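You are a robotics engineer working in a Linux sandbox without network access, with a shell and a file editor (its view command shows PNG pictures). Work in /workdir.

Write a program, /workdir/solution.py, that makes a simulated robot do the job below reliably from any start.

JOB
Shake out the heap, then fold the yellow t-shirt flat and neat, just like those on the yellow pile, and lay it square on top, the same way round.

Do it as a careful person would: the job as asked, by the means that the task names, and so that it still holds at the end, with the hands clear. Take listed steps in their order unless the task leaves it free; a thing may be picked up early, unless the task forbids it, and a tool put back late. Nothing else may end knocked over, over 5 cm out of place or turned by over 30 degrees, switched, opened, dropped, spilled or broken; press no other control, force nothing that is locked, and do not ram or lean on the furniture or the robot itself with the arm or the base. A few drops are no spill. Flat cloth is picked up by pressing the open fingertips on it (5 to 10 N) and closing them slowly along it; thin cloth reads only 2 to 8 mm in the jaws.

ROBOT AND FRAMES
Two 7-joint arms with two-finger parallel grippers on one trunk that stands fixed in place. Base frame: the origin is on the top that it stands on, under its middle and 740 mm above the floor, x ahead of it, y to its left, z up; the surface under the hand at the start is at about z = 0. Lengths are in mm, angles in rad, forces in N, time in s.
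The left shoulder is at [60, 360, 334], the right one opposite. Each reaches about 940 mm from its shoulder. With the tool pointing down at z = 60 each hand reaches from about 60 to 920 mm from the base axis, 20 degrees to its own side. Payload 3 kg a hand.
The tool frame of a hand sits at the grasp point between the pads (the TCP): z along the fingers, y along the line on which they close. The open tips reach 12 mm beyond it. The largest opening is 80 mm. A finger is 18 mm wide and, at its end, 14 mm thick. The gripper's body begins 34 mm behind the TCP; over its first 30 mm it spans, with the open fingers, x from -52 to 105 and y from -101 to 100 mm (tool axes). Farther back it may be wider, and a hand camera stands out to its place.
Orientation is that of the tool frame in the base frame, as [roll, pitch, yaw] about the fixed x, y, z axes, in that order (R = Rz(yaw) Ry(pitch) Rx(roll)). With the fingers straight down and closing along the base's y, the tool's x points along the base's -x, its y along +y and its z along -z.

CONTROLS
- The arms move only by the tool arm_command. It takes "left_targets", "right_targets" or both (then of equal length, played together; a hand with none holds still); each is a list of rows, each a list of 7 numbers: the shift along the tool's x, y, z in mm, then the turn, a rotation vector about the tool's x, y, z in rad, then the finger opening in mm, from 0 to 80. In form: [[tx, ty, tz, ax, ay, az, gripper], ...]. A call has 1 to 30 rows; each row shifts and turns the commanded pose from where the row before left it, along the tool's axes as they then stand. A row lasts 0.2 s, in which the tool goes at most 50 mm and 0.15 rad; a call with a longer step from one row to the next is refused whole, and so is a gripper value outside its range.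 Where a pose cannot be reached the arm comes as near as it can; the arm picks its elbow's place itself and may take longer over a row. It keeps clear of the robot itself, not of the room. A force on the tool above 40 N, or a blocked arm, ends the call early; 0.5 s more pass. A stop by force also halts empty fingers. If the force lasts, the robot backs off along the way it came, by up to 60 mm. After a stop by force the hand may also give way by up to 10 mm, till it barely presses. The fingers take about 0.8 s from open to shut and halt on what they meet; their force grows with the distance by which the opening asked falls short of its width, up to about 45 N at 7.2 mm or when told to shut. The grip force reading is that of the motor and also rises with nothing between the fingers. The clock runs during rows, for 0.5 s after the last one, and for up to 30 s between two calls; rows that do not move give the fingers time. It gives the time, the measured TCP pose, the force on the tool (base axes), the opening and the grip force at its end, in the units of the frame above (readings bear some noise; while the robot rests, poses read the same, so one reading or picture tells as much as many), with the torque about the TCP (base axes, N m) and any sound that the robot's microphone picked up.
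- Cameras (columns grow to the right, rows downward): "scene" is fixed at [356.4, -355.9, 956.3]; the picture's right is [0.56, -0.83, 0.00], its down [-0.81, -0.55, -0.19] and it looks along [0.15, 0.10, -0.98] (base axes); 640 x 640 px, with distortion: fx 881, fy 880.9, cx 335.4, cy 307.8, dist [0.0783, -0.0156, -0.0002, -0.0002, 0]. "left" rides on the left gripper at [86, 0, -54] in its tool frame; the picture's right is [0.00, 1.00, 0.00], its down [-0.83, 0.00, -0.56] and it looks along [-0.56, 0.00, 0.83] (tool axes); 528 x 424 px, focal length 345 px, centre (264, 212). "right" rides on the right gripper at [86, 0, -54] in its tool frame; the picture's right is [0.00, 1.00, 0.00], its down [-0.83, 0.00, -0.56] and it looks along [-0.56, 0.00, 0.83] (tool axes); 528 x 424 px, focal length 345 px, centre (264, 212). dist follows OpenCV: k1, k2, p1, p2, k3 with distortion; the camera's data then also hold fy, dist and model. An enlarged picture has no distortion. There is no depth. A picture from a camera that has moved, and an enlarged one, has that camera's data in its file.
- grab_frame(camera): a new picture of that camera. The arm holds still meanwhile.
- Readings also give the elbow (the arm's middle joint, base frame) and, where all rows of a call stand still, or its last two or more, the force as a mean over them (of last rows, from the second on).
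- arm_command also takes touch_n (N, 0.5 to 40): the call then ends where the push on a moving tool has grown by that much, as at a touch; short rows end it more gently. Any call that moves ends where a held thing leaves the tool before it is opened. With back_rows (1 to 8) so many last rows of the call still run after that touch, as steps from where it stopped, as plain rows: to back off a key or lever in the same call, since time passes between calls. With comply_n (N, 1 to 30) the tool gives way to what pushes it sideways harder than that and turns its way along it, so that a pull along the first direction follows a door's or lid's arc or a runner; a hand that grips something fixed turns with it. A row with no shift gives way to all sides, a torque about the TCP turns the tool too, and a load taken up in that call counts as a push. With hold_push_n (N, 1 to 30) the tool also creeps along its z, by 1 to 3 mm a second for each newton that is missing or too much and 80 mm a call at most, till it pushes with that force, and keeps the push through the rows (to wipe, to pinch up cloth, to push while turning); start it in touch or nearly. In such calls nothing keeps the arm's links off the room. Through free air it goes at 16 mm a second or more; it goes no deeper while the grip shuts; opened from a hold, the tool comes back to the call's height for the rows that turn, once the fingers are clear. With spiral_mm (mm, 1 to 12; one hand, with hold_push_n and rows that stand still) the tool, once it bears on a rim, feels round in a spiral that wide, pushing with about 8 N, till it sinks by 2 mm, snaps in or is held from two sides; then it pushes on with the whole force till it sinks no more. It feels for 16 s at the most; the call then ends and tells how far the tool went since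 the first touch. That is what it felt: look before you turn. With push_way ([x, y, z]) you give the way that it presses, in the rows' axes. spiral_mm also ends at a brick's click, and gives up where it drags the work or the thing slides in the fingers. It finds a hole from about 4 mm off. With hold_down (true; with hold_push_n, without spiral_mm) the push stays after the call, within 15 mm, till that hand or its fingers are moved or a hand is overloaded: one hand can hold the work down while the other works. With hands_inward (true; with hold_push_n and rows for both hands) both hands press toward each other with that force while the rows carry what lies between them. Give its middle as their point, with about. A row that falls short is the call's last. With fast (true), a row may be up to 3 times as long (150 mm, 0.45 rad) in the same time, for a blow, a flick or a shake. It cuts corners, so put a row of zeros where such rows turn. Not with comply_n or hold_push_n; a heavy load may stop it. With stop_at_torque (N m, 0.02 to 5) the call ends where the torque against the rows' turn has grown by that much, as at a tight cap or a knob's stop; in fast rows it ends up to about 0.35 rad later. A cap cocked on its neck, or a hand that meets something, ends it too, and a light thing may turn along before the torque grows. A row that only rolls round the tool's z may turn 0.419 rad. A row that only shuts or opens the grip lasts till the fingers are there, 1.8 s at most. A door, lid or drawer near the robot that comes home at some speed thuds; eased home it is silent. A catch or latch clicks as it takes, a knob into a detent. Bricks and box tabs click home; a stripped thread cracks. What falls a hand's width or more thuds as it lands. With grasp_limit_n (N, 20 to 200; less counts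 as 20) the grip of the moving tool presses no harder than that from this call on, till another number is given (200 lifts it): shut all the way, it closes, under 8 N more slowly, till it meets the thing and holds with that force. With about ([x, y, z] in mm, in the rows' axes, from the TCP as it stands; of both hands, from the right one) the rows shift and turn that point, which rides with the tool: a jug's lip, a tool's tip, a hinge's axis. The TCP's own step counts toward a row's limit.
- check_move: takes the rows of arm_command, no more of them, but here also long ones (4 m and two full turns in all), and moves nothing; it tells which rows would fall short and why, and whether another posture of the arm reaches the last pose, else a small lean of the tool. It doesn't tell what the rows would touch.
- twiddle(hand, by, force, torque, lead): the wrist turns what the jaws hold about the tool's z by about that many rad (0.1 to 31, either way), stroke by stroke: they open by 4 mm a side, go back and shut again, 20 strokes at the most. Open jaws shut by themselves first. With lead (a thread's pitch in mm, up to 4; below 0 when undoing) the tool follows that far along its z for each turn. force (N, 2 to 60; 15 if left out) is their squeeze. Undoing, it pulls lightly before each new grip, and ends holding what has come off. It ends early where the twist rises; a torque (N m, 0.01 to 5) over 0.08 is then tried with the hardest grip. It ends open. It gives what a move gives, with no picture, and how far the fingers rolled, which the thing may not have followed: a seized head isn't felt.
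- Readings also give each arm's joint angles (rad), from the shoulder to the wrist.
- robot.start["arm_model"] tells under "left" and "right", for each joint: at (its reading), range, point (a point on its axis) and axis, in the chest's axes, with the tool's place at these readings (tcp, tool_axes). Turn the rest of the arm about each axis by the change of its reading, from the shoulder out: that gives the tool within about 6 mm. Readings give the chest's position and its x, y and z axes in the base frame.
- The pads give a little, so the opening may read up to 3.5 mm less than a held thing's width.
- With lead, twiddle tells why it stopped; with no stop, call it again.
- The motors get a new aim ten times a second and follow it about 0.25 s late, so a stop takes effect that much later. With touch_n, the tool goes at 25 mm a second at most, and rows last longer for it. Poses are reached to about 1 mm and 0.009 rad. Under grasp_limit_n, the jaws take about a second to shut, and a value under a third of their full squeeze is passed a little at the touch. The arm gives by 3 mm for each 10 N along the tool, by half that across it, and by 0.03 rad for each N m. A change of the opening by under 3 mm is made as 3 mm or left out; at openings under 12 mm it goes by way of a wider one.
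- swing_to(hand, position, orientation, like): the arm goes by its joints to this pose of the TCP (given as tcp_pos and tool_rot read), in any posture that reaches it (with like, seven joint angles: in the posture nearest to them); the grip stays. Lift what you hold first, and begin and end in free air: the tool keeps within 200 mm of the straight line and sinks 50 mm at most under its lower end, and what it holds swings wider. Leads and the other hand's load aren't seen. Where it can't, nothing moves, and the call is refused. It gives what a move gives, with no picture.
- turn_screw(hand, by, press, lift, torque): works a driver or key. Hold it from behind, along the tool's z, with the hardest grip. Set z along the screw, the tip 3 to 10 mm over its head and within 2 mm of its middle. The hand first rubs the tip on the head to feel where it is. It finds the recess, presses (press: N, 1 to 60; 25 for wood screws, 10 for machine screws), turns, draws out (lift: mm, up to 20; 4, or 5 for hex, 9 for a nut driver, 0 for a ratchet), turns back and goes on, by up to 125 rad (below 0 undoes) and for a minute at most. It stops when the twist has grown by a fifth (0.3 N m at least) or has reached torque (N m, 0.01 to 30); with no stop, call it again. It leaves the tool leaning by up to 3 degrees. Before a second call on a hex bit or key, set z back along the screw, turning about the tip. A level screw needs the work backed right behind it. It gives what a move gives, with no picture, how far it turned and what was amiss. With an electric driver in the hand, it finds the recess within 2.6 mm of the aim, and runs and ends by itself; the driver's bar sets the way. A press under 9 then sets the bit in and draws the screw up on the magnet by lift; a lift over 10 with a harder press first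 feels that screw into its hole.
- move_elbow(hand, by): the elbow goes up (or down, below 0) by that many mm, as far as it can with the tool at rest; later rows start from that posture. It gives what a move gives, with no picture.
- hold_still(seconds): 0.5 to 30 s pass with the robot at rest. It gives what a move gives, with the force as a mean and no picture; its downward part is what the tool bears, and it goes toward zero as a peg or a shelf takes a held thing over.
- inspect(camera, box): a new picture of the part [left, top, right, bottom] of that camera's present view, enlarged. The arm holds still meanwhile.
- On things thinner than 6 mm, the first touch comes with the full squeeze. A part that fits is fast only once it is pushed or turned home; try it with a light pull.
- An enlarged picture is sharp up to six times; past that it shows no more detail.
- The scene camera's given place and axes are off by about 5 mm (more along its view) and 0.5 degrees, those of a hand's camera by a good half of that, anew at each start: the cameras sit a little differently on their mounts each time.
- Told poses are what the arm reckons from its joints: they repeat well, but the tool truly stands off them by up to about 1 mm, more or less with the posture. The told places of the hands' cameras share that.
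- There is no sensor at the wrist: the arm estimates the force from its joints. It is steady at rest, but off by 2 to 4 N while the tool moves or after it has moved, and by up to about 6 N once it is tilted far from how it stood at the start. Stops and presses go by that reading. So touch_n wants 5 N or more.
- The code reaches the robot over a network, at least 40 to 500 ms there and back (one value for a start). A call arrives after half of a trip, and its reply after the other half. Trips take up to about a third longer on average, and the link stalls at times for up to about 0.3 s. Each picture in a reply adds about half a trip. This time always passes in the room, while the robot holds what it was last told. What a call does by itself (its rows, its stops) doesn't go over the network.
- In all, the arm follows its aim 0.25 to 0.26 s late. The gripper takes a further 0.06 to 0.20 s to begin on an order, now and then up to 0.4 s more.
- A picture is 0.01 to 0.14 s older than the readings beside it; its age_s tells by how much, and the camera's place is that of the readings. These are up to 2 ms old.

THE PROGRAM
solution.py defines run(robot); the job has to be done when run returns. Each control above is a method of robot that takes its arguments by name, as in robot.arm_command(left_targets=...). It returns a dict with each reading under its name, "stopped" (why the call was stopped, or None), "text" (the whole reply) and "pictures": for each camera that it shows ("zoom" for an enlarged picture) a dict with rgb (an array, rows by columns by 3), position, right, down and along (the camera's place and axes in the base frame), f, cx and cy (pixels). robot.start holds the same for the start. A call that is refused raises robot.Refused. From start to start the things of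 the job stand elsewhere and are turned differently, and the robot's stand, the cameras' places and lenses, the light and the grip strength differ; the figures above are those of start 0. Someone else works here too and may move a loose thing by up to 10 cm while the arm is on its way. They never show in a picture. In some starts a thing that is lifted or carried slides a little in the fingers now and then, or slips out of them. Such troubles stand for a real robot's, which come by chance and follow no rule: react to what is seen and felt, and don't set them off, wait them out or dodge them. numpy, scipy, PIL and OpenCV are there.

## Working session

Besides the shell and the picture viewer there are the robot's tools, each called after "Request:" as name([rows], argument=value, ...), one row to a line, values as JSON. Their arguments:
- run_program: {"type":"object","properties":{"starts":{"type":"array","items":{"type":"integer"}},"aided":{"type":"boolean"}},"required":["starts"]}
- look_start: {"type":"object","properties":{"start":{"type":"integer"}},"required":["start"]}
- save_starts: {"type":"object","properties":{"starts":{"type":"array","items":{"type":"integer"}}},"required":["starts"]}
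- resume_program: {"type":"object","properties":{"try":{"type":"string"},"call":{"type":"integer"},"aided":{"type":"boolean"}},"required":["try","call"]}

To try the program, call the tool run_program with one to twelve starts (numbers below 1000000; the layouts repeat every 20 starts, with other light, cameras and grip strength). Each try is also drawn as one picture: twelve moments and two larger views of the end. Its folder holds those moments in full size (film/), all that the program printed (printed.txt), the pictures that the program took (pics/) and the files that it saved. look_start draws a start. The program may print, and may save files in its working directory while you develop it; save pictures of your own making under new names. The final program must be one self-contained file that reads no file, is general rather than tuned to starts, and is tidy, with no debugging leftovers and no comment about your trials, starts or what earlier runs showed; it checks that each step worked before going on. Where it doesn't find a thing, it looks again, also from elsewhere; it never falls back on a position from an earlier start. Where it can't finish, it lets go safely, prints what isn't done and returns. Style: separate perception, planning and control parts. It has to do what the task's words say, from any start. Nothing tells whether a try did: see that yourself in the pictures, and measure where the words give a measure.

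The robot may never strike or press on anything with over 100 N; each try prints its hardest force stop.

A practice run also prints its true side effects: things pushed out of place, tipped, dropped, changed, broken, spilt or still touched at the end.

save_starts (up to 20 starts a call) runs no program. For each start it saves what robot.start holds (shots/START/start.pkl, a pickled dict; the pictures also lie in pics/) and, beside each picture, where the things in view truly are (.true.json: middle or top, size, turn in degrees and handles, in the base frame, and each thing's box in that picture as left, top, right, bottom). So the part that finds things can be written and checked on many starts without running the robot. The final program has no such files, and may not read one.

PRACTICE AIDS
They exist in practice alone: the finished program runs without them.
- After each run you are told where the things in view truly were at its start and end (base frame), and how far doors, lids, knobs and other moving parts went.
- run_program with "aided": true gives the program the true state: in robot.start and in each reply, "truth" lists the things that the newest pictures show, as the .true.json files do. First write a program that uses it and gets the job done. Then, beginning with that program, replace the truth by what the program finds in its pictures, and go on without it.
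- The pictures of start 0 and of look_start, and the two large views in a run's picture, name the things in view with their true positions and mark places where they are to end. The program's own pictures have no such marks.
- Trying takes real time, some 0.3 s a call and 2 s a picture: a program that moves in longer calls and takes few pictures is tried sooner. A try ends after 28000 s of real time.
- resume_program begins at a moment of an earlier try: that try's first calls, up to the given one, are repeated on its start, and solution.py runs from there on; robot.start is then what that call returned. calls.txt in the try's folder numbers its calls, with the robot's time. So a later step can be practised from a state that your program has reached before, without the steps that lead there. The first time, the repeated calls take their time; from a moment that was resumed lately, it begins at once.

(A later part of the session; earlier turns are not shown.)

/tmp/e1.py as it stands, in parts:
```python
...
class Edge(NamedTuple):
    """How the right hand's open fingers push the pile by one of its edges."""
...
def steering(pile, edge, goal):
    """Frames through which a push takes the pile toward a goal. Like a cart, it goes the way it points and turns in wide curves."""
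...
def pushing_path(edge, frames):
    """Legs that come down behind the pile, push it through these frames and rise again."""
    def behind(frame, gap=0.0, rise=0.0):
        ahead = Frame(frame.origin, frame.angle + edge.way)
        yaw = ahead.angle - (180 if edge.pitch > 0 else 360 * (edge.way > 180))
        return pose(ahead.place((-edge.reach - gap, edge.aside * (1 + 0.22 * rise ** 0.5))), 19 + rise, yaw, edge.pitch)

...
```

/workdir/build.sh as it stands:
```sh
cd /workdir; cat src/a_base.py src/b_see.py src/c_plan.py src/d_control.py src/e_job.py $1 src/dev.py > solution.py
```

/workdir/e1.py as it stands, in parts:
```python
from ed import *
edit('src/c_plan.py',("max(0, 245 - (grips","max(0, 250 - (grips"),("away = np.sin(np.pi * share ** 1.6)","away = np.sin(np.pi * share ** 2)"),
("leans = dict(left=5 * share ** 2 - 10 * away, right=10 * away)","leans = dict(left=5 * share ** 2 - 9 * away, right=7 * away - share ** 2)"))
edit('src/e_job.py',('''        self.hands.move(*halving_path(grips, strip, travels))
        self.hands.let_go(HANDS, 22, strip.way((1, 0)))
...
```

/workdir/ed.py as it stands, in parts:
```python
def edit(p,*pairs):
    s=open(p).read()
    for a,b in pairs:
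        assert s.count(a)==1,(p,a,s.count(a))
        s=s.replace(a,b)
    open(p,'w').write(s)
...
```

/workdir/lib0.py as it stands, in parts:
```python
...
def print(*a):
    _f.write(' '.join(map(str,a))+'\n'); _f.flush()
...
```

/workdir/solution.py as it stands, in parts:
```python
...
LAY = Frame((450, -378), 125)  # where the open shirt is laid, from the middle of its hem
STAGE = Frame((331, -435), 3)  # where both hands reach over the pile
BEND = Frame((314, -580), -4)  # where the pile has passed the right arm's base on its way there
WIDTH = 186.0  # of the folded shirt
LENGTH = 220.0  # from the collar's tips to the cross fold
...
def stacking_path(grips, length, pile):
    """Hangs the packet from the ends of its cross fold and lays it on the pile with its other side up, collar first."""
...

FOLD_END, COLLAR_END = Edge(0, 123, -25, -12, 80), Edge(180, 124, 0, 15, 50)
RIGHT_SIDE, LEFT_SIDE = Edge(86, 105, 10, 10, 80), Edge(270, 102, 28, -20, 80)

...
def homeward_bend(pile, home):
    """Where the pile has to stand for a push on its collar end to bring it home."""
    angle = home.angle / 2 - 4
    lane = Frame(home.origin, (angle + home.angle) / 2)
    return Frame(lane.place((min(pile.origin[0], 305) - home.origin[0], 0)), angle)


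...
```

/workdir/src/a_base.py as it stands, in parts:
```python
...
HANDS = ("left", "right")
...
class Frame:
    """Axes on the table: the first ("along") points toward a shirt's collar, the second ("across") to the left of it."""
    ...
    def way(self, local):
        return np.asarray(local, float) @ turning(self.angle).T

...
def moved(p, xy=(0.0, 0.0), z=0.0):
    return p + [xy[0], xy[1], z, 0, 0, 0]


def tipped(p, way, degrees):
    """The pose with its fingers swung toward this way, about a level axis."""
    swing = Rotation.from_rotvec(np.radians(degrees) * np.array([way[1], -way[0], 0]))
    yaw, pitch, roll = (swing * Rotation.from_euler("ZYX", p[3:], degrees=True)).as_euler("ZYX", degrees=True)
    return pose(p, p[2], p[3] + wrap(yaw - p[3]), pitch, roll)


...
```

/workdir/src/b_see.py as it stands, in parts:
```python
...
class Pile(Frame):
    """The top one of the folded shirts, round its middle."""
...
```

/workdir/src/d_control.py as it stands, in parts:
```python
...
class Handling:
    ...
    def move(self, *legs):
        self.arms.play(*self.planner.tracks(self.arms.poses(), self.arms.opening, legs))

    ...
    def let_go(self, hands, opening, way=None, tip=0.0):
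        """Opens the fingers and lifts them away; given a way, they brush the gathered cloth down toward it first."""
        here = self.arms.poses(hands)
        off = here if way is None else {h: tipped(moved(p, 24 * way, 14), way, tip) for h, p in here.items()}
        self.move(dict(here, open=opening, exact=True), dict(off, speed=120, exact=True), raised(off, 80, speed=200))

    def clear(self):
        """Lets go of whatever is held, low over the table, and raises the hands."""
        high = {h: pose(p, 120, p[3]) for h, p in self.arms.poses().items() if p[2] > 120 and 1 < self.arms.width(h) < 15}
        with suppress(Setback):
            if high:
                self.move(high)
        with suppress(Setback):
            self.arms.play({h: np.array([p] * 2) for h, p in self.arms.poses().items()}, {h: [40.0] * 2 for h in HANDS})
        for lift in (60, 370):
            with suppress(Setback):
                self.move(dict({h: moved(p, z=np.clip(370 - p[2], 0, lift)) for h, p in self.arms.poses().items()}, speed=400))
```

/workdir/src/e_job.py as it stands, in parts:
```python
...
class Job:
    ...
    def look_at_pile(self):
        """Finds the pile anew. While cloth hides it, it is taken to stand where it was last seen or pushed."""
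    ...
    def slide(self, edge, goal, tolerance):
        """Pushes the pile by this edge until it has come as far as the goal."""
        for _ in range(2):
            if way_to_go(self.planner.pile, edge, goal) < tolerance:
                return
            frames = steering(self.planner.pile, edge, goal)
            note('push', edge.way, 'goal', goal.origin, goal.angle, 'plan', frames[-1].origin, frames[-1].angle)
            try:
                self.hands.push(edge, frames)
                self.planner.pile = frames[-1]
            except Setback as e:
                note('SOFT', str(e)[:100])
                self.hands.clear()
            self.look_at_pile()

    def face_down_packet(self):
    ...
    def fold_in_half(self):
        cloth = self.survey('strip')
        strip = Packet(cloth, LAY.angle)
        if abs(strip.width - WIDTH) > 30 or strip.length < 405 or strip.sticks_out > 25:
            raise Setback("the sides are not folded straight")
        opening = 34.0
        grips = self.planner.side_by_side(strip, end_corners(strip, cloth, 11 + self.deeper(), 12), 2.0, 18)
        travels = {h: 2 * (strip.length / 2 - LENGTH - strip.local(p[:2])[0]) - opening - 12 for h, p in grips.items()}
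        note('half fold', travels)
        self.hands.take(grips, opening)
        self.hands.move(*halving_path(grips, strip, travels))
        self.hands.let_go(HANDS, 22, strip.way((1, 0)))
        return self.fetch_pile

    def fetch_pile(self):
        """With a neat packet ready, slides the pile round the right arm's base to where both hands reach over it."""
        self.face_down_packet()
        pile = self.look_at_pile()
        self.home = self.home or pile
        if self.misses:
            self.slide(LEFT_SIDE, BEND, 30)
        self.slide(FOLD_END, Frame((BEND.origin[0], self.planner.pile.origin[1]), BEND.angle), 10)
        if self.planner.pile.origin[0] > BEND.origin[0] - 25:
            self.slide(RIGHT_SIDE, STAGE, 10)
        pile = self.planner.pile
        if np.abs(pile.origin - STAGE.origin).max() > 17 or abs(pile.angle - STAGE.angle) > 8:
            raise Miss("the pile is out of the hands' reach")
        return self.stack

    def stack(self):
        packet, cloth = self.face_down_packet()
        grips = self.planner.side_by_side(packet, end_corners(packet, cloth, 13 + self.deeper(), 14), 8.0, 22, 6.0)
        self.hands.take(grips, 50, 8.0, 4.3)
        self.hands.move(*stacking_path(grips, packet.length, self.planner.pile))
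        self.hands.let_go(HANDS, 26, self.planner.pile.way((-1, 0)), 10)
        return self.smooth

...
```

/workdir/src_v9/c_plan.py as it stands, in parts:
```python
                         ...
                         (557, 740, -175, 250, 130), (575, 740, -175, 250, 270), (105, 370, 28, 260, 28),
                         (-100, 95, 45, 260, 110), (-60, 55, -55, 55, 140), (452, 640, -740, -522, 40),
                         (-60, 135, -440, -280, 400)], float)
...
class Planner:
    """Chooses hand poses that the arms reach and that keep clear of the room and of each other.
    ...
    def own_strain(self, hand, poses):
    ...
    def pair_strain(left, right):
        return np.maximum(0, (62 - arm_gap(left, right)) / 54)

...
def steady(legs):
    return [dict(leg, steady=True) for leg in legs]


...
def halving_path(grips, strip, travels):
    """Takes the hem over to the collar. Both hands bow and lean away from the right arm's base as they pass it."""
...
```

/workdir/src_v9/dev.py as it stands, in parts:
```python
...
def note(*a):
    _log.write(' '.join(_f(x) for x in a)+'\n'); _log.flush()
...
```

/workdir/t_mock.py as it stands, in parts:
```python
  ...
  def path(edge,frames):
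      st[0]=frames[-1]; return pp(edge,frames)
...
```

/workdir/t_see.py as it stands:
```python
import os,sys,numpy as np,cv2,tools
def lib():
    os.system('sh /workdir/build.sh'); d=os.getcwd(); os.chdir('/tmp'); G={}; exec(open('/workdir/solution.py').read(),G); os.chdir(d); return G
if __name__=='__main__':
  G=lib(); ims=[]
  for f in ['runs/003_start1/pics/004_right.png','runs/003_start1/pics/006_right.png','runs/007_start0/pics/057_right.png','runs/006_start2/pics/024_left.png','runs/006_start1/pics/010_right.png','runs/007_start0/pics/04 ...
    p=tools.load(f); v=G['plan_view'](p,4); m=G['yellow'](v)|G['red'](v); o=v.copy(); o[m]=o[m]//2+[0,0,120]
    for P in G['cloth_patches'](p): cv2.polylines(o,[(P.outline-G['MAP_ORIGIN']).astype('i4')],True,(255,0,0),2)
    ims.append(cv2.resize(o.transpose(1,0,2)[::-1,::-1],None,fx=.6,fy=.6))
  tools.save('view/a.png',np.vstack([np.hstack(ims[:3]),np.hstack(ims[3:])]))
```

```bash
cd /workdir && for s in 1 12 14 19 2 7; do grep -A9 "PILE home2" runs/032_start$s/log.txt | grep -v "plan\|TRUE r" | cut -c1-150; done; for s in 1 13 16; do grep -E "^ #|GO|TRUEP" runs/031_start$s/log.txt | grep -v "TRUE r" | cut -c1-100; echo; done; sed -n '/^def run(robot):/,/^import time/p' runs/031_start1/solution.py | tail -40
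```

```text
PILE home2 [246 -608] 4.06
 #14 t=28.8/287  r[103 -646 17.30] w79.6 F[1, -1, 1] q3=-0.3 e[109 -516 616] 
 #15 t=30.2/289  r[137 -634 17.50] w79.6 F[1, 0, -1] q3=-0.3 e[123 -508 618] stopped in row 4 (right hand): the force on the tool passed its limit at 
SB stopped in row 4 (right hand): the force on the tool passed its limit at 40 N (the readings are from after the stop); the commanded pose is now the
 #16 t=31.2/291  r[137 -635 78] w79.6 F[0, 0, -1] q3=-0.4 e[71 -444 649] 
 #17 t=35.5/296  r[390 -584 379] w79.6 F[1, 0, 1] q3=0.0 e[92 -375 659] 
PILE home2 [189 -586] 12.61
 #15 t=32.2/315  r[52 -646 16.70] w80.0 F[-2, 0, 1] q3=-0.7 e[122 -526 608] 
 #16 t=33.7/318  r[83 -637 17.00] w80.0 F[-2, 0, 0] q3=-0.6 e[129 -515 613] stopped in row 4 (right hand): the force on the tool passed its limit at 4
SB stopped in row 4 (right hand): the force on the tool passed its limit at 40 N (the readings are from after the stop); the commanded pose is now the
 #17 t=34.8/320  r[82 -637 77] w80.0 F[-2, 0, 0] q3=-0.8 e[60 -449 648] 
 #18 t=38.9/323  r[390 -585 380] w80.0 F[0, 0, 1] q3=-0.2 e[90 -383 658] 
PILE home2 [104 -553] 3.36
 #14 t=25.5/236  r[-41 -588 16.70] w79.9 F[0, 0, 2] q3=-0.5 e[37 -520 618] 
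 #15 t=28.3/241  r[101 -584 18.40] w79.9 F[1, 0, 1] q3=-0.2 e[96 -500 627] stopped in row 11 (right hand): the force on the tool passed its limit at 4
SB stopped in row 11 (right hand): the force on the tool passed its limit at 40 N (the readings are from after the stop); the commanded pose is now th
 #16 t=29.6/243  r[100 -584 78] w79.9 F[1, -1, 1] q3=-0.4 e[52 -452 647] 
 #17 t=33.8/249  r[391 -553 379] w79.9 F[-1, 1, 0] q3=0.1 e[84 -366 660] 
PILE home2 [131 -591] -4.82
 #14 t=35.0/329  r[-15.50 -619 15.80] w79.9 F[0, 0, 1] q3=-0.4 e[47 -524 616] 
 #15 t=36.9/332  r[38 -617 18.10] w79.9 F[-2, -1, -1] q3=-0.3 e[68 -515 622] stopped in row 5 (right hand): the force on the tool passed its limit at 
SB stopped in row 5 (right hand): the force on the tool passed its limit at 40 N (the readings are from after the stop); the commanded pose is now the
 #16 t=38.2/334  r[38 -616 78] w79.9 F[-1, 0, -1] q3=-0.5 e[37 -444 649] 
 #17 t=42.9/338  r[391 -585 379] w79.9 F[1, 0, 1] q3=0.1 e[96 -372 658] 
PILE home2 [256 -577] 6.90
 #14 t=31.7/289  r[116 -623 16.80] w79.8 F[0, 0, 0] q3=-1.0 e[210 -482 597] 
 #15 t=33.4/292  r[164 -611 18.60] w79.8 F[1, 0, 0] q3=-0.9 e[208 -458 608] stopped in row 5 (right hand): the force on the tool passed its limit at 4
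SB stopped in row 5 (right hand): the force on the tool passed its limit at 40 N (the readings are from after the stop); the commanded pose is now the
 #16 t=34.6/295  r[163 -611 78] w79.8 F[1, -1, 0] q3=-1.2 e[78 -442 650] 
 #17 t=40.3/300  r[390 -578 381] w79.8 F[2, 1, 2] q3=-0.5 e[78 -399 658] 
PILE home2 [197 -577] -10.20
 #14 t=27.8/237  r[52 -604 16.90] w79.9 F[0, 1, 1] q3=-0.7 e[114 -512 618] 
 #15 t=30.3/242  r[184 -605 16.90] w79.9 F[-2, 2, 0] q3=-0.4 e[163 -482 619] 
 #16 t=33.0/245  r[171 -705 277] w79.9 F[-1, 0, 0] q3=-0.3 e[-0.10 -297 649] 
want [305 -577] 0.00
 #17 t=37.0/251  r[390 -577 380] w79.9 F[0, 0, 0] q3=-0.0 e[88 -375 659] 
 #1 t=2.0/2  l[480 230 420] w80.0 F[0, 0, 1] q3=-0.1 e[25 381 658] r[250 -550 381] w80.0 F[0, 0, 0] 
   TRUEPILE [[[241 -606 31] 4.00 0] [[254 -600 10.00] 1.00 0]]
 #3 t=5.1/7  r[394 -596 23] w80.0 F[2, -1, 1] q3=-0.2 e[231 -452 597] 
GO 3 12 {touch_n:5.00}
 #4 t=8.1/12  r[357 -598 22] w80.0 F[2, -1, 0] q3=-0.2 e[218 -453 604] 
GO 3 6 {touch_n:5.00}
 #5 t=9.9/17  r[340 -600 22] w80.0 F[1, -1, 0] q3=-0.2 e[212 -454 607] 
GO 3 6 {touch_n:10.00}
 #6 t=11.7/21  r[322 -601 22] w80.0 F[2, 0, 0] q3=-0.2 e[206 -455 610] 
   TRUEPILE [[[203 -602 10.00] 4.00 0] [[191 -611 31] 6.00 0]]
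GO 1 10 {}
 #8 t=14.3/27  r[312 -601 22] w80.0 F[0, 0, 0] q3=-0.3 e[203 -456 611] 
GO 3 6 {}
 #9 t=16.2/31  r[294 -603 22] w80.0 F[2, -1, 1] q3=-0.3 e[197 -457 614] 
   TRUEPILE [[[175 -604 10.00] 4.00 0] [[163 -613 31] 6.00 0]]
GO 6 3 {}
 #11 t=17.5/34  r[276 -604 22] w80.0 F[2, 0, 0] q3=-0.3 e[192 -459 616] 
GO 10 2 {}
 #12 t=18.5/37  r[257 -606 22] w80.0 F[2, -2, 1] q3=-0.4 e[186 -460 618] 
   TRUEPILE [[[137 -607 10.00] 4.00 0] [[126 -616 31] 6.00 0]]

 #1 t=2.6/2  l[480 229 420] w80.2 F[-3, -1, 1] q3=-0.0 e[23 376 658] r[250 -550 380] w80.2 F[-1, -2,
   TRUEPILE [[[181 -582 31] 6.00 0] [[192 -573 10.00] 4.00 0]]
 #3 t=5.5/6  r[336 -559 22] w80.2 F[0, -1, 1] q3=0.1 e[217 -462 601] 
GO 3 12 {touch_n:5.00}
 #4 t=8.4/12  r[301 -563 24] w80.2 F[2, 1, 2] q3=0.0 e[203 -461 609] 
GO 3 6 {touch_n:5.00}
 #5 t=9.6/14  r[298 -563 23] w80.2 F[1, -1, 1] q3=0.0 e[203 -461 610] stopped in row 3 (right hand):
GO 3 6 {touch_n:10.00}
 #6 t=11.3/18  r[282 -565 24] w80.2 F[2, 0, 5] q3=-0.0 e[196 -461 613] 
   TRUEPILE [[[164 -576 10.00] 6.00 0] [[153 -586 31] 9.00 0]]
GO 1 10 {}
 #8 t=14.1/26  r[272 -567 24] w80.2 F[4, 0, 8] q3=-0.0 e[192 -461 615] 
GO 3 6 {}
 #9 t=15.9/29  r[254 -568 25] w80.2 F[5, -1, 7] q3=-0.1 e[185 -461 618] 
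   TRUEPILE [[[137 -579 10.00] 6.00 0] [[126 -590 31] 9.00 0]]
GO 6 3 {}
 #11 t=17.2/34  r[237 -570 25] w80.2 F[6, 1, 7] q3=-0.1 e[179 -462 621] 
GO 10 2 {}
 #12 t=18.2/37  r[218 -573 26] w79.8 F[6, -1, 11] q3=-0.1 e[171 -463 623] 
   TRUEPILE [[[101 -583 10.00] 6.00 0] [[89 -594 31] 9.00 0]]

 #1 t=2.1/2  l[479 229 420] w80.0 F[0, 0, 0] q3=-0.0 e[23 377 658] r[250 -550 380] w80.0 F[2, 2, 0] 
   TRUEPILE [[[115 -586 31] 8.00 0] [[126 -576 10.00] 6.00 0]]
 #3 t=6.7/9  r[-7.50 -626 22] w80.0 F[-3, -2, 1] q3=-0.6 e[52 -537 609] 
GO 3 12 {touch_n:5.00}
 #4 t=8.8/12  r[8.80 -624 23] w80.0 F[-2, -1, 0] q3=-0.6 e[57 -532 612] stopped in row 7 (right hand
GO 3 6 {touch_n:5.00}
 #5 t=10.0/15  r[11.60 -624 23] w80.0 F[-2, -2, 0] q3=-0.6 e[58 -531 612] stopped in row 3 (right ha
GO 3 6 {touch_n:10.00}
 #6 t=11.4/18  r[16.50 -623 23] w80.0 F[-2, -1, 0] q3=-0.5 e[60 -530 613] stopped in row 4 (right ha
   TRUEPILE [[[138 -575 10.00] 5.00 0] [[137 -584 31] 6.00 0]]
GO 1 10 {}
 #8 t=14.3/24  r[24 -622 24] w80.0 F[-7, -1, 8] q3=-0.5 e[61 -527 614] 
GO 3 6 {}
 #9 t=16.1/29  r[42 -619 25] w80.0 F[-8, -2, 10] q3=-0.5 e[67 -523 617] 
   TRUEPILE [[[161 -573 10.00] 5.00 0] [[162 -582 31] 6.00 0]]
GO 6 3 {}
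 #11 t=17.6/33  r[56 -617 26] w80.0 F[-3, -1, 2] q3=-0.5 e[71 -518 620] stopped in row 3 (right hand
GO 10 2 {}
 #12 t=18.9/36  r[70 -614 28] w80.0 F[-3, -2, 3] q3=-0.5 e[75 -512 623] stopped in row 2 (right hand
   TRUEPILE [[[185 -569 10.00] 5.00 0] [[192 -578 31] 6.00 0]]

        ahead = Frame(frame.origin, frame.angle + turn)
        return pose(ahead.place((-reach - gap - 13, aside * (1 + 0.22 * rise ** 0.5))), 23 + rise, ahead.angle - 180, pitch)

    coming, going = ([dict(right=behind(frame, 13, rise), speed=200 + 2 * rise) for rise in (0, 65, 260)] for frame in (frames[0], frames[-1]))
    return coming[::-1] + steady([dict(right=behind(frame), speed=110) for frame in frames] + going[:1]) + going[1:]


def run(robot):
    job = Job(robot); H=job.hands; A=job.arms; PL=job.planner
    def look(place,name):
        pic=H.view_from(place); p=find_pile(pic)
        if p: p=Pile(p.place((6,0)),p.angle); note('PILE',name,p.origin,p.angle)
        return p
    def push(edge,frames):
        legs=pushing_path(edge,frames); PL.pile=None
        pre,now=H._rising()
        H.move(*pre,*route('right',now['right'],legs[0]['right'],open=80),*steady(legs[1:3]))
        H.move(*legs[3:-3]); H.move(*legs[-3:])
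        note('want',frames[-1].origin,frames[-1].angle)
    p=look(PILE_VIEWS[0],'home'); PL.pile=None
    x=p.origin[0]
    edge,way=((0,108,-20,35),0) if x<150 else ((180,125,0,13),180) if x>235 else ((90,92,10,30),90) if x>200 else ((180,125,0,30),180)
    legs=pushing_path(edge,[Frame(p.origin,p.angle)]*2)
    pre,now=H._rising()
    H.move(*pre,*route('right',now['right'],legs[0]['right'],open=80),*steady(legs[1:3]))
    def go(step,n,**o):
        v=tool_axes(A.pose('right')).T@[*(step*direction(p.angle+way)),0]
        note('GO',step,n,o)
        try: A._send({'right':[[*v,0,0,0,80]]*n},**o)
        except Setback as e: pass
        note('   ',A.readings['text'][:400].replace('\n',' | ') if A.readings['stopped'] else '', A.readings['right_wrist_torque'])
    go(3,12,touch_n=5.); go(3,6,touch_n=5.); go(3,6,touch_n=10.); A.picture('right'); go(1,10); go(3,6); A.picture('right'); go(6,3); go(10,2); A.picture('right')


import time as _t, json as _j, traceback as _tb
def run(robot):
    try: _run(_Spy(robot))
    except Exception as e:
        note('EXC',_tb.format_exc()[-600:]); print('EXC',repr(e)[:150])
TIME_LIMIT = 520.0
```

```bash
cd /workdir && cat > t_stage2.py <<'E'
import numpy as np,sys
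from t_see import lib
G=lib(); G['note']=lambda *a:None; globals().update({k:v for k,v in G.items() if not k.startswith('__')})
Pl=Planner()
g=dict(left=np.array([392,-153,23,-145,-22,-6.]),right=np.array([268,-239,23,35,22,6.]))
for hd in (-4,0,4,8):
  print('heading',hd,' left span, left room(lay, brush), right, pair')
  xs=range(325,366,10); print('     ',*['%20d'%x for x in xs])
  for y in range(-460,-399,12):
    out=[]
    for x in xs:
        T=Pile((x,y),hd); legs=stacking_path(g,222,T)[-9:]
        w=T.way((-1,0)); legs.append({h:tipped(moved(legs[-1][h],18*w,14),w,14) for h in HANDS})
        l,r=(np.array([k[h] for k in legs]) for h in HANDS)
        a,la=Pl.own_strain('left',l); b,lb=Pl.own_strain('right',r)
        out.append('%3.1f %3.1f %3.1f %3.1f %3.1f|'%(a[:,:2].max(),a[:-1,2].max(),a[-1,2],b.max(),Pl.pair_strain(la,lb).max()))
    print('%5d'%y,*out)
E
python3 t_stage2.py
```

```text
heading -4  left span, left room(lay, brush), right, pair
                       325                  335                  345                  355                  365
 -460 1.5 1.0 1.9 0.4 1.5| 1.7 0.7 1.1 0.3 1.4| 1.9 0.9 0.4 0.2 1.3| 2.0 0.8 0.0 0.0 1.2| 2.2 0.1 0.0 0.0 1.0|
 -448 1.2 0.0 1.9 0.6 1.4| 1.4 0.2 1.2 0.5 1.3| 1.6 0.0 0.4 0.4 1.2| 1.7 0.1 0.0 0.2 1.1| 1.9 0.1 0.0 0.1 1.0|
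 -436 0.9 0.0 1.6 0.8 1.3| 1.1 0.0 1.2 0.7 1.2| 1.3 0.0 0.4 0.6 1.1| 1.4 0.0 0.0 0.4 1.0| 1.6 0.0 0.0 0.3 0.9|
 -424 0.6 0.0 0.8 1.0 1.2| 0.8 0.0 1.0 0.9 1.1| 1.0 0.0 0.5 0.7 1.0| 1.1 0.0 0.0 0.6 0.9| 1.3 0.0 0.0 0.4 0.8|
 -412 0.3 0.0 0.1 1.2 1.0| 0.5 0.0 0.2 1.1 1.0| 0.7 0.0 0.3 0.9 0.9| 0.8 0.0 0.0 0.8 0.8| 1.0 0.0 0.0 0.6 0.7|
 -400 0.0 0.0 0.0 1.4 0.9| 0.2 0.0 0.0 1.2 0.8| 0.4 0.0 0.0 1.1 0.8| 0.5 0.0 0.0 0.9 0.7| 0.7 0.0 0.0 0.8 0.6|
heading 0  left span, left room(lay, brush), right, pair
                       325                  335                  345                  355                  365
 -460 1.1 0.8 2.7 0.2 1.6| 1.3 1.0 2.0 0.1 1.5| 1.4 0.8 1.2 0.0 1.4| 1.6 1.0 0.5 0.0 1.3| 1.8 0.6 0.0 0.0 1.2|
 -448 0.8 0.0 2.4 0.4 1.4| 0.9 0.0 2.0 0.3 1.4| 1.1 0.2 1.3 0.1 1.3| 1.3 0.0 0.5 0.0 1.2| 1.5 0.2 0.0 0.0 1.1|
 -436 0.5 0.0 1.6 0.6 1.3| 0.6 0.0 1.7 0.5 1.3| 0.8 0.0 1.3 0.3 1.2| 1.0 0.0 0.5 0.2 1.1| 1.2 0.0 0.0 0.0 1.0|
 -424 0.2 0.0 0.8 0.8 1.2| 0.3 0.0 0.9 0.7 1.2| 0.5 0.0 1.0 0.5 1.1| 0.7 0.0 0.6 0.4 1.0| 0.9 0.0 0.0 0.2 0.9|
 -412 0.0 0.0 0.7 1.0 1.1| 0.0 0.0 0.1 0.8 1.0| 0.2 0.0 0.3 0.7 1.0| 0.4 0.0 0.4 0.5 0.9| 0.6 0.0 0.0 0.4 0.8|
 -400 0.0 0.0 0.7 1.2 0.9| 0.0 0.0 0.0 1.0 0.9| 0.0 0.0 0.0 0.9 0.8| 0.1 0.0 0.0 0.7 0.8| 0.3 0.0 0.0 0.5 0.7|
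heading 4  left span, left room(lay, brush), right, pair
                       325                  335                  345                  355                  365
 -460 0.6 0.7 3.2 0.0 1.6| 0.8 0.9 2.7 0.0 1.5| 1.0 1.0 2.0 0.0 1.5| 1.1 1.0 1.3 0.0 1.4| 1.3 1.0 0.5 0.0 1.3|
 -448 0.3 0.7 2.3 0.2 1.5| 0.5 0.0 2.5 0.1 1.4| 0.7 0.1 2.0 0.0 1.4| 0.8 0.3 1.3 0.0 1.3| 1.0 0.2 0.6 0.0 1.2|
 -436 0.0 0.7 1.5 0.4 1.3| 0.2 0.0 1.7 0.2 1.3| 0.4 0.0 1.8 0.1 1.3| 0.5 0.0 1.3 0.0 1.2| 0.7 0.0 0.6 0.0 1.1|
 -424 0.0 0.7 1.3 0.6 1.2| 0.0 0.0 0.9 0.4 1.2| 0.1 0.0 1.0 0.3 1.1| 0.2 0.0 1.2 0.1 1.1| 0.4 0.0 0.6 0.0 1.0|
 -412 0.0 0.7 1.3 0.8 1.1| 0.0 0.0 0.6 0.6 1.1| 0.0 0.0 0.2 0.5 1.0| 0.0 0.0 0.4 0.3 1.0| 0.1 0.0 0.5 0.1 0.9|
 -400 0.0 0.6 1.3 0.9 0.9| 0.0 0.0 0.6 0.8 0.9| 0.0 0.0 0.0 0.6 0.9| 0.0 0.0 0.0 0.5 0.8| 0.0 0.0 0.0 0.3 0.8|
heading 8  left span, left room(lay, brush), right, pair
                       325                  335                  345                  355                  365
 -460 0.2 1.3 3.1 0.0 1.5| 0.4 0.9 3.3 0.0 1.5| 0.5 1.1 2.7 0.0 1.5| 0.7 1.1 2.0 0.0 1.4| 0.9 1.3 1.3 0.0 1.3|
 -448 0.0 1.3 2.3 0.0 1.4| 0.1 0.5 2.5 0.0 1.4| 0.2 0.1 2.6 0.0 1.4| 0.4 0.3 2.0 0.0 1.3| 0.6 0.3 1.3 0.0 1.2|
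 -436 0.0 1.3 1.9 0.2 1.3| 0.0 0.5 1.6 0.0 1.3| 0.0 0.0 1.8 0.0 1.3| 0.1 0.0 1.9 0.0 1.2| 0.3 0.0 1.3 0.0 1.1|
 -424 0.0 1.3 1.9 0.4 1.2| 0.0 0.5 1.1 0.2 1.2| 0.0 0.0 1.0 0.1 1.2| 0.0 0.0 1.1 0.0 1.1| 0.0 0.0 1.3 0.0 1.0|
 -412 0.0 1.3 1.9 0.5 1.0| 0.0 0.5 1.1 0.4 1.0| 0.0 0.0 0.4 0.2 1.0| 0.0 0.0 0.3 0.1 1.0| 0.0 0.0 0.5 0.0 0.9|
 -400 0.0 1.3 1.9 0.7 0.9| 0.0 0.5 1.1 0.6 0.9| 0.0 0.0 0.4 0.4 0.9| 0.0 0.0 0.0 0.2 0.9| 0.0 0.0 0.0 0.1 0.8|
```

```bash
cd /workdir && cat > /tmp/e2.py <<'E'
import sys; sys.path.insert(0,'/workdir')
from ed import *
A,B,C,D,E=['/workdir/src/'+n for n in ('a_base.py','b_see.py','c_plan.py','d_control.py','e_job.py')]
edit(C,('STAGE = Frame((331, -435), 3)','STAGE = Frame((339, -422), 3)'),
('BEND = Frame((314, -580), -4)  # where the pile has passed the right arm\'s base on its way there\n',
 'OUTWARD_X, HOMEWARD_X = 318.0, 296.0  # where the pile passes in front of the right arm\'s base\n'),
('(452, 640, -740, -522, 40)','(456, 640, -740, -522, 40)'),
('Edge(0, 123, -25, -12, 80), Edge(180, 124, 0, 15, 50)','Edge(0, 122, -25, -6, 80), Edge(180, 124, 0, 14, 50)'),
('Edge(86, 105, 10, 10, 80), Edge(270, 102, 28, -20, 80)','Edge(86, 105, 5, 8, 80), Edge(270, 102, 18, -14, 80)'),
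('''    angle = home.angle / 2 - 4
''','''    angle = home.angle / 2 - 2
'''),
('min(pile.origin[0], 305)','min(pile.origin[0], HOMEWARD_X)'),
('''for rise in (0, 65, 260)]
                     for frame, gap in ((frames[0], 16), (frames[-1], 8)))
    return coming[2:] + steady(coming[1::-1] + [dict(right=behind(frame), speed=90) for frame in frames] + going[:2]) + going[2:]''',
'''for rise in (0, 30, 90, 260)]
                     for frame, gap in ((frames[0], 16), (frames[-1], 8)))
    return coming[:0:-1] + steady(coming[:1] + [dict(right=behind(frame), speed=90) for frame in frames] + going[:1]) + going[1:]'''))
edit(D,('''    def clear(self):''','''    def lay_down(self, legs, opening, way, tip=0.0):
        """Ends with the hands open and clear even where the move is cut short; the next look tells what came of it."""
        try:
            self.move(*legs)
            self.let_go(HANDS, opening, way, tip)
        except Setback as e:
            note('SOFT', str(e)[:100])
            self.clear()

    def clear(self):'''))
edit(E,('''        self.hands.move(*halving_path(grips, strip, travels))
        self.hands.let_go(HANDS, 22, strip.way((1, 0)))
''','''        self.hands.lay_down(halving_path(grips, strip, travels), 22, strip.way((1, 0)))
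'''),
('''        self.hands.move(*stacking_path(grips, packet.length, self.planner.pile))
        self.hands.let_go(HANDS, 26, self.planner.pile.way((-1, 0)), 10)
''','''        self.hands.lay_down(stacking_path(grips, packet.length, self.planner.pile), 26, self.planner.pile.way((-0.75, 0)), 14)
'''),
('''        if self.misses:
            self.slide(LEFT_SIDE, BEND, 30)
        self.slide(FOLD_END, Frame((BEND.origin[0], self.planner.pile.origin[1]), BEND.angle), 10)
        if self.planner.pile.origin[0] > BEND.origin[0] - 25:
            self.slide(RIGHT_SIDE, STAGE, 10)
        pile = self.planner.pile
        if np.abs(pile.origin - STAGE.origin).max() > 17 or abs(pile.angle - STAGE.angle) > 8:
''','''        if self.misses:
            self.slide(LEFT_SIDE, Frame((pile.origin[0], self.home.origin[1]), 0), 40)
        self.slide(FOLD_END, Frame((OUTWARD_X, self.planner.pile.origin[1]), -6), 10)
        if self.planner.pile.origin[0] > HOMEWARD_X:
            self.slide(RIGHT_SIDE, STAGE, 10)
        pile = self.planner.pile
        if np.abs(pile.origin - STAGE.origin).max() > 17 or abs(pile.angle - STAGE.angle) > 7:
'''),
('''        self.look_at_pile()
        self.slide(LEFT_SIDE, homeward''','''        self.slide(COLLAR_END, Frame((HOMEWARD_X, self.look_at_pile().origin[1]), -2), 14)
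        self.slide(LEFT_SIDE, homeward'''))
E
python3 /tmp/e2.py; python3 t_mock.py 14 2 7 4 1 12 17 | cut -c1-200
```

```text
===== 14 [101.0, -553.0, 3.39]
   SWING right [-0.29 -0.16  0.47  1.76  0.18  2.1   0.2 ] -> [ 0.11 -0.14  0.11  1.76  0.15  2.09  0.25]
push 0 goal [318 -553] -6.00 plan [318 -553] -6.00
  plan 34 strain [1.16 0.00 0.09 0.00] at 21 lean [16.02]
BAD  t=13.3 30 {'r': ([186, -564, 19], 'err 0', 'mar 0.02 j4', 'own 32', 'q3 -2.1')} gap (497, 11, 1, 1) jump 0.35
push 86 goal [339 -422] 3.00 plan [339 -422] 3.00
grips {left:[392 -153 23 -145 -22 -6.00] right:[268 -239 23 35 22 6.00]}
  plan 20 strain [0.00 0.00 0.00 0.49 0.00 0.00 0.92] at 19 lean [10.68 7.90]
  plan 40 strain [0.00 0.02 0.00 0.50 0.00 0.00 0.90] at 0 lean [0.00 0.00]
BAD  t=43.0 5 {'l': ([240, -348, 164], 'err 0', 'mar 0.76 j6', 'own 293', 'q3 0.2'), 'r': ([249, -507, 164], 'err 0', 'mar 0.13 j4', 'own 111', 'q3 -0.7')} gap (8, 3, 5, 0) jump 0.19
   SWING left [ 0.67 -0.4  -0.31  2.24 -0.13  1.29 -0.11] -> [ 0.3  -0.38 -0.    2.24 -0.    1.28 -0.22]
push 180 goal [296 -422] -2.00 plan [296 -422] -2.00
push 270 goal [296 -548] -0.30 plan [296 -548] -0.30
  plan 27 strain [0.41 0.00 0.86 0.00] at 21 lean [11.86]
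push 180 goal [101 -553] 3.39 plan [101 -553] 3.39
  plan 31 strain [0.76 0.00 0.97 0.00] at 10 lean [12.59]
home [0.00 0.00] 0.00
time 88.50000000000001 5.558764457702637
===== 2 [249.0, -578.0, 6.57]
   SWING right [-0.29 -0.16  0.47  1.76  0.18  2.1   0.2 ] -> [ 0.11 -0.14  0.11  1.76  0.15  2.09  0.25]
push 0 goal [318 -578] -6.00 plan [318 -578] -6.00
BAD  t=12.3 26 {'r': ([177, -677, 279], 'err 0', 'mar 0.00 j4', 'own 80', 'q3 -2.3')} gap (386, 25, 5, 1) jump 0.58
push 86 goal [339 -422] 3.00 plan [339 -422] 3.00
   SWING right [ 1.64  0.84 -2.    1.69  0.52  2.35 -0.44] -> [ 0.11 -0.14  0.11  1.76  0.15  2.09  0.25]
grips {left:[392 -153 23 -145 -22 -6.00] right:[268 -239 23 35 22 6.00]}
  plan 20 strain [0.00 0.00 0.00 0.49 0.00 0.00 0.92] at 19 lean [10.68 7.90]
  plan 40 strain [0.00 0.02 0.00 0.50 0.00 0.00 0.90] at 0 lean [0.00 0.00]
BAD  t=44.8 5 {'l': ([240, -348, 164], 'err 0', 'mar 0.76 j6', 'own 293', 'q3 0.2'), 'r': ([248, -507, 164], 'err 0', 'mar 0.13 j4', 'own 111', 'q3 -0.6')} gap (8, 3, 5, 0) jump 0.19
   SWING left [ 0.67 -0.4  -0.32  2.24 -0.13  1.29 -0.11] -> [ 0.3  -0.38 -0.    2.24 -0.    1.28 -0.22]
push 180 goal [296 -422] -2.00 plan [296 -422] -2.00
push 270 goal [296 -575] 1.29 plan [296 -575] 1.29
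  plan 35 strain [0.38 0.00 1.32 0.00] at 29 lean [11.91]
push 180 goal [249 -578] 6.57 plan [249 -578] 6.57
  plan 23 strain [0.00 0.00 0.97 0.00] at 10 lean [0.00]
home [0.00 0.00] 0.00
time 90.1 5.453726530075073
===== 7 [187.0, -580.0, -10.04]
   SWING right [-0.29 -0.16  0.47  1.76  0.18  2.1   0.2 ] -> [ 0.11 -0.14  0.11  1.76  0.15  2.09  0.25]
push 0 goal [318 -580] -6.00 plan [318 -580] -6.00
  plan 29 strain [1.08 0.00 0.00 0.00] at 11 lean [22]
push 86 goal [339 -422] 3.00 plan [339 -422] 3.00
grips {left:[392 -153 23 -145 -22 -6.00] right:[268 -239 23 35 22 6.00]}
  plan 20 strain [0.00 0.00 0.00 0.49 0.00 0.00 0.92] at 19 lean [10.68 7.90]
  plan 40 strain [0.00 0.02 0.00 0.50 0.00 0.00 0.90] at 0 lean [0.00 0.00]
BAD  t=43.6 5 {'l': ([240, -348, 164], 'err 0', 'mar 0.76 j6', 'own 293', 'q3 0.2'), 'r': ([248, -507, 164], 'err 0', 'mar 0.13 j4', 'own 111', 'q3 -0.7')} gap (8, 3, 5, 0) jump 0.19
   SWING left [ 0.67 -0.4  -0.31  2.24 -0.13  1.29 -0.11] -> [ 0.3  -0.38 -0.    2.24 -0.    1.28 -0.22]
push 180 goal [296 -422] -2.00 plan [296 -422] -2.00
push 270 goal [295 -596] -7.02 plan [295 -596] -7.02
push 180 goal [187 -580] -10.04 plan [187 -580] -10.04
  plan 23 strain [0.00 0.00 0.97 0.00] at 10 lean [0.00]
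home [0.00 -0.00] 0.00
time 88.69999999999999 5.114453077316284
===== 4 [110.0, -559.0, 12.01]
   SWING right [-0.29 -0.16  0.47  1.76  0.18  2.1   0.2 ] -> [ 0.11 -0.14  0.11  1.76  0.15  2.09  0.25]
push 0 goal [318 -559] -6.00 plan [318 -559] -6.00
  plan 34 strain [1.20 0.00 0.13 0.00] at 22 lean [18.51]
BAD  t=13.3 30 {'r': ([186, -570, 19], 'err 0', 'mar 0.02 j4', 'own 31', 'q3 -2.1')} gap (534, 5, 1, 1) jump 0.28
push 86 goal [339 -422] 3.00 plan [339 -422] 3.00
grips {left:[392 -153 23 -145 -22 -6.00] right:[268 -239 23 35 22 6.00]}
  plan 20 strain [0.00 0.00 0.00 0.49 0.00 0.00 0.92] at 19 lean [10.68 7.90]
  plan 40 strain [0.00 0.02 0.00 0.50 0.00 0.00 0.90] at 0 lean [0.00 0.00]
BAD  t=43.2 5 {'l': ([240, -348, 164], 'err 0', 'mar 0.76 j6', 'own 293', 'q3 0.2'), 'r': ([249, -507, 164], 'err 0', 'mar 0.13 j4', 'own 111', 'q3 -0.7')} gap (8, 3, 5, 0) jump 0.19
   SWING left [ 0.66 -0.4  -0.31  2.24 -0.12  1.29 -0.12] -> [ 0.3  -0.38 -0.    2.24 -0.    1.28 -0.22]
push 180 goal [296 -422] -2.00 plan [296 -422] -2.00
push 270 goal [294 -533] 4.00 plan [294 -533] 4.00
  plan 27 strain [0.58 0.00 1.44 0.00] at 21 lean [15.64]
push 180 goal [110 -559] 12.01 plan [110 -559] 12.01
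  plan 31 strain [0.77 0.00 1.04 0.00] at 25 lean [13.82]
home [-0.00 -0.00] -0.00
time 89.10000000000001 5.1512017250061035
===== 1 [235.0, -604.0, 4.45]
   SWING right [-0.29 -0.16  0.47  1.76  0.18  2.1   0.2 ] -> [ 0.11 -0.14  0.11  1.76  0.15  2.09  0.25]
push 0 goal [318 -604] -6.00 plan [318 -604] -6.00
BAD  t=12.5 26 {'r': ([177, -703, 279], 'err 0', 'mar 0.03 j4', 'own 98', 'q3 -2.3')} gap (404, 25, 5, 1) jump 0.52
push 86 goal [339 -422] 3.00 plan [339 -422] 3.00
   SWING right [ 1.65  0.83 -2.    1.69  0.51  2.35 -0.44] -> [ 0.11 -0.14  0.11  1.76  0.15  2.09  0.25]
grips {left:[392 -153 23 -145 -22 -6.00] right:[268 -239 23 35 22 6.00]}
  plan 20 strain [0.00 0.00 0.00 0.49 0.00 0.00 0.92] at 19 lean [10.68 7.90]
  plan 40 strain [0.00 0.02 0.00 0.50 0.00 0.00 0.90] at 0 lean [0.00 0.00]
BAD  t=45.0 5 {'l': ([240, -348, 164], 'err 0', 'mar 0.76 j6', 'own 293', 'q3 0.2'), 'r': ([248, -507, 164], 'err 0', 'mar 0.13 j4', 'own 111', 'q3 -0.6')} gap (8, 3, 5, 0) jump 0.19
   SWING left [ 0.67 -0.4  -0.32  2.24 -0.13  1.29 -0.11] -> [ 0.3  -0.38 -0.    2.24 -0.    1.28 -0.22]
push 180 goal [296 -422] -2.00 plan [296 -422] -2.00
push 270 goal [296 -602] 0.23 plan [296 -602] 0.23
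  plan 35 strain [0.34 0.00 1.30 0.00] at 29 lean [9.85]
push 180 goal [235 -604] 4.45 plan [235 -604] 4.45
  plan 23 strain [0.00 0.00 0.97 0.00] at 8 lean [0.00]
home [-0.00 0.00] -0.00
time 90.1 4.41466760635376
===== 12 [182.0, -586.0, 12.38]
   SWING right [-0.29 -0.16  0.47  1.76  0.18  2.1   0.2 ] -> [ 0.11 -0.14  0.11  1.76  0.15  2.09  0.25]
push 0 goal [318 -586] -6.00 plan [318 -586] -6.00
push 86 goal [339 -422] 3.00 plan [339 -422] 3.00
grips {left:[392 -153 23 -145 -22 -6.00] right:[268 -239 23 35 22 6.00]}
  plan 20 strain [0.00 0.00 0.00 0.49 0.00 0.00 0.92] at 19 lean [10.68 7.90]
  plan 40 strain [0.00 0.02 0.00 0.50 0.00 0.00 0.90] at 0 lean [0.00 0.00]
BAD  t=43.0 5 {'l': ([240, -348, 164], 'err 0', 'mar 0.76 j6', 'own 293', 'q3 0.2'), 'r': ([248, -507, 164], 'err 0', 'mar 0.13 j4', 'own 111', 'q3 -0.7')} gap (8, 3, 5, 0) jump 0.19
   SWING left [ 0.67 -0.4  -0.32  2.24 -0.13  1.29 -0.11] -> [ 0.3  -0.38 -0.    2.24 -0.    1.28 -0.22]
push 180 goal [296 -422] -2.00 plan [296 -422] -2.00
push 270 goal [295 -570] 4.19 plan [295 -570] 4.19
  plan 35 strain [0.47 0.00 1.79 0.00] at 29 lean [14.70]
SOFT no room for the arms
push 180 goal [182 -586] 12.38 plan [182 -586] 12.38
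  plan 23 strain [0.03 0.00 0.97 0.00] at 8 lean [0.78]
home [0.00 -0.00] 0.00
time 81.20000000000002 5.507780075073242
===== 17 [103.0, -566.0, -4.19]
   SWING right [-0.29 -0.16  0.47  1.76  0.18  2.1   0.2 ] -> [ 0.11 -0.14  0.11  1.76  0.15  2.09  0.25]
push 0 goal [318 -566] -6.00 plan [318 -566] -6.00
  plan 34 strain [1.00 0.00 0.00 0.00] at 10 lean [16.99]
push 86 goal [339 -422] 3.00 plan [339 -422] 3.00
grips {left:[392 -153 23 -145 -22 -6.00] right:[268 -239 23 35 22 6.00]}
  plan 20 strain [0.00 0.00 0.00 0.49 0.00 0.00 0.92] at 19 lean [10.68 7.90]
  plan 40 strain [0.00 0.02 0.00 0.50 0.00 0.00 0.90] at 0 lean [0.00 0.00]
BAD  t=45.1 5 {'l': ([240, -348, 164], 'err 0', 'mar 0.76 j6', 'own 293', 'q3 0.2'), 'r': ([248, -507, 164], 'err 0', 'mar 0.13 j4', 'own 111', 'q3 -0.7')} gap (8, 3, 5, 0) jump 0.19
   SWING left [ 0.66 -0.4  -0.31  2.24 -0.12  1.29 -0.12] -> [ 0.3  -0.38 -0.    2.24 -0.    1.28 -0.22]
push 180 goal [296 -422] -2.00 plan [296 -422] -2.00
push 270 goal [295 -580] -4.10 plan [296 -580] -4.10
push 180 goal [103 -566] -4.19 plan [103 -566] -4.19
  plan 31 strain [0.41 0.00 0.97 0.00] at 8 lean [8.04]
home [0.00 -0.00] 0.00
time 92.5 4.773881435394287
```

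```bash
cd /workdir && cat > t_nr.py <<'E'
import numpy as np
from t_see import lib
G=lib(); G['note']=lambda *a:None; globals().update({k:v for k,v in G.items() if not k.startswith('__')})
Pl=Planner()
np.set_printoptions(precision=2,suppress=True,linewidth=200)
for e in (LEFT_SIDE,LEFT_SIDE._replace(aside=28),LEFT_SIDE._replace(pitch=-20)):
 for h in (4,0,-4):
  fr=steering(Pile((296,-422),-2),e,Frame((295,-570),h))
  P=np.array([l['right'] for l in pushing_path(e,fr)]); s,l=Pl.own_strain('right',P); print(e,h,s[:,0].round(1),s[:,2].round(1),sep='\n')
  if h==4: k=s[4:-3,2].argmax()+4; print(P[k],l[k,6:16].round())
E
python3 t_nr.py
```

```text
Edge(way=270, reach=102, aside=18, pitch=-14, opening=80)
4
[0.  0.9 0.6 0.3 0.3 0.3 0.3 0.3 0.3 0.3 0.4 0.4 0.4 0.4 0.4 1.3 0.2]
[0.  0.  0.5 0.  0.  0.  0.  0.  0.3 0.7 1.  1.4 1.8 1.7 1.6 0.6 0. ]
[ 305.81 -466.99   19.    -86.    -14.      0.  ] [[ 203. -454.  545.]
 [ 217. -464.  468.]
 [ 231. -473.  391.]
 [ 246. -483.  314.]
 [ 260. -492.  238.]
 [ 183. -451.  226.]
 [ 169. -442.  303.]
 [ 154. -432.  380.]
 [ 301. -404.  271.]
 [ 302. -417.  220.]]
Edge(way=270, reach=102, aside=18, pitch=-14, opening=80)
0
[0.  0.9 0.6 0.3 0.3 0.3 0.3 0.3 0.3 0.3 0.3 0.3 0.2 0.2 0.3 1.1 0. ]
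[0.  0.  0.5 0.  0.  0.  0.  0.1 0.3 0.6 0.8 1.  1.2 1.1 0.9 0.6 0. ]
Edge(way=270, reach=102, aside=18, pitch=-14, opening=80)
-4
[0.  0.9 0.6 0.3 0.3 0.3 0.3 0.3 0.3 0.3 0.2 0.1 0.  0.  0.2 0.9 0. ]
[0.  0.  0.5 0.  0.  0.  0.  0.1 0.4 0.6 0.6 0.6 0.6 0.5 0.2 0.2 0. ]
Edge(way=270, reach=102, aside=28, pitch=-14, opening=80)
4
[0.  0.2 0.2 0.2 0.2 0.2 0.2 0.2 0.1 0.2 0.2 0.2 0.2 0.2 0.1 0.7 0. ]
[0.  0.  0.  0.  0.  0.  0.  0.  0.  0.1 0.5 0.8 1.2 1.1 0.2 0.  0. ]
[ 315.79 -466.3    19.    -86.    -14.      0.  ] [[ 208. -453.  544.]
 [ 224. -462.  467.]
 [ 239. -472.  391.]
 [ 255. -482.  314.]
 [ 270. -492.  238.]
 [ 193. -451.  226.]
 [ 177. -442.  303.]
 [ 162. -432.  379.]
 [ 311. -404.  271.]
 [ 312. -416.  220.]]
Edge(way=270, reach=102, aside=28, pitch=-14, opening=80)
0
[0.  0.2 0.2 0.2 0.2 0.2 0.2 0.2 0.1 0.1 0.1 0.1 0.  0.  0.  0.5 0. ]
[0.  0.  0.  0.  0.  0.  0.  0.  0.  0.  0.3 0.4 0.6 0.5 0.  0.  0. ]
Edge(way=270, reach=102, aside=28, pitch=-14, opening=80)
-4
[0.  0.2 0.2 0.2 0.2 0.2 0.2 0.2 0.1 0.1 0.  0.  0.  0.  0.  0.2 0. ]
[0.  0.  0.  0.  0.  0.  0.  0.  0.  0.  0.1 0.1 0.  0.  0.  0.  0. ]
Edge(way=270, reach=102, aside=18, pitch=-20, opening=80)
4
[0.  0.6 0.4 0.2 0.3 0.3 0.3 0.3 0.3 0.3 0.4 0.4 0.4 0.5 0.4 1.2 0.3]
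[0.  0.2 0.4 0.  0.  0.  0.  0.  0.1 0.3 0.7 1.2 1.6 1.6 1.5 0.8 0. ]
[ 305.81 -466.99   19.    -86.    -20.      0.  ] [[ 207. -440.  547.]
 [ 223. -448.  471.]
 [ 238. -457.  394.]
 [ 254. -465.  317.]
 [ 269. -474.  241.]
 [ 187. -445.  228.]
 [ 172. -436.  305.]
 [ 156. -428.  381.]
 [ 300. -378.  263.]
 [ 301. -396.  214.]]
Edge(way=270, reach=102, aside=18, pitch=-20, opening=80)
0
[0.  0.6 0.4 0.2 0.3 0.3 0.3 0.3 0.3 0.3 0.3 0.3 0.2 0.2 0.2 0.9 0.1]
[0.  0.2 0.4 0.  0.  0.  0.  0.  0.1 0.2 0.5 0.8 0.9 0.9 0.9 0.8 0. ]
Edge(way=270, reach=102, aside=18, pitch=-20, opening=80)
-4
[0.  0.6 0.4 0.2 0.3 0.3 0.3 0.3 0.3 0.3 0.2 0.1 0.  0.  0.1 0.7 0. ]
[0.  0.2 0.4 0.  0.  0.  0.  0.1 0.1 0.2 0.3 0.3 0.3 0.2 0.2 0.8 0. ]
```

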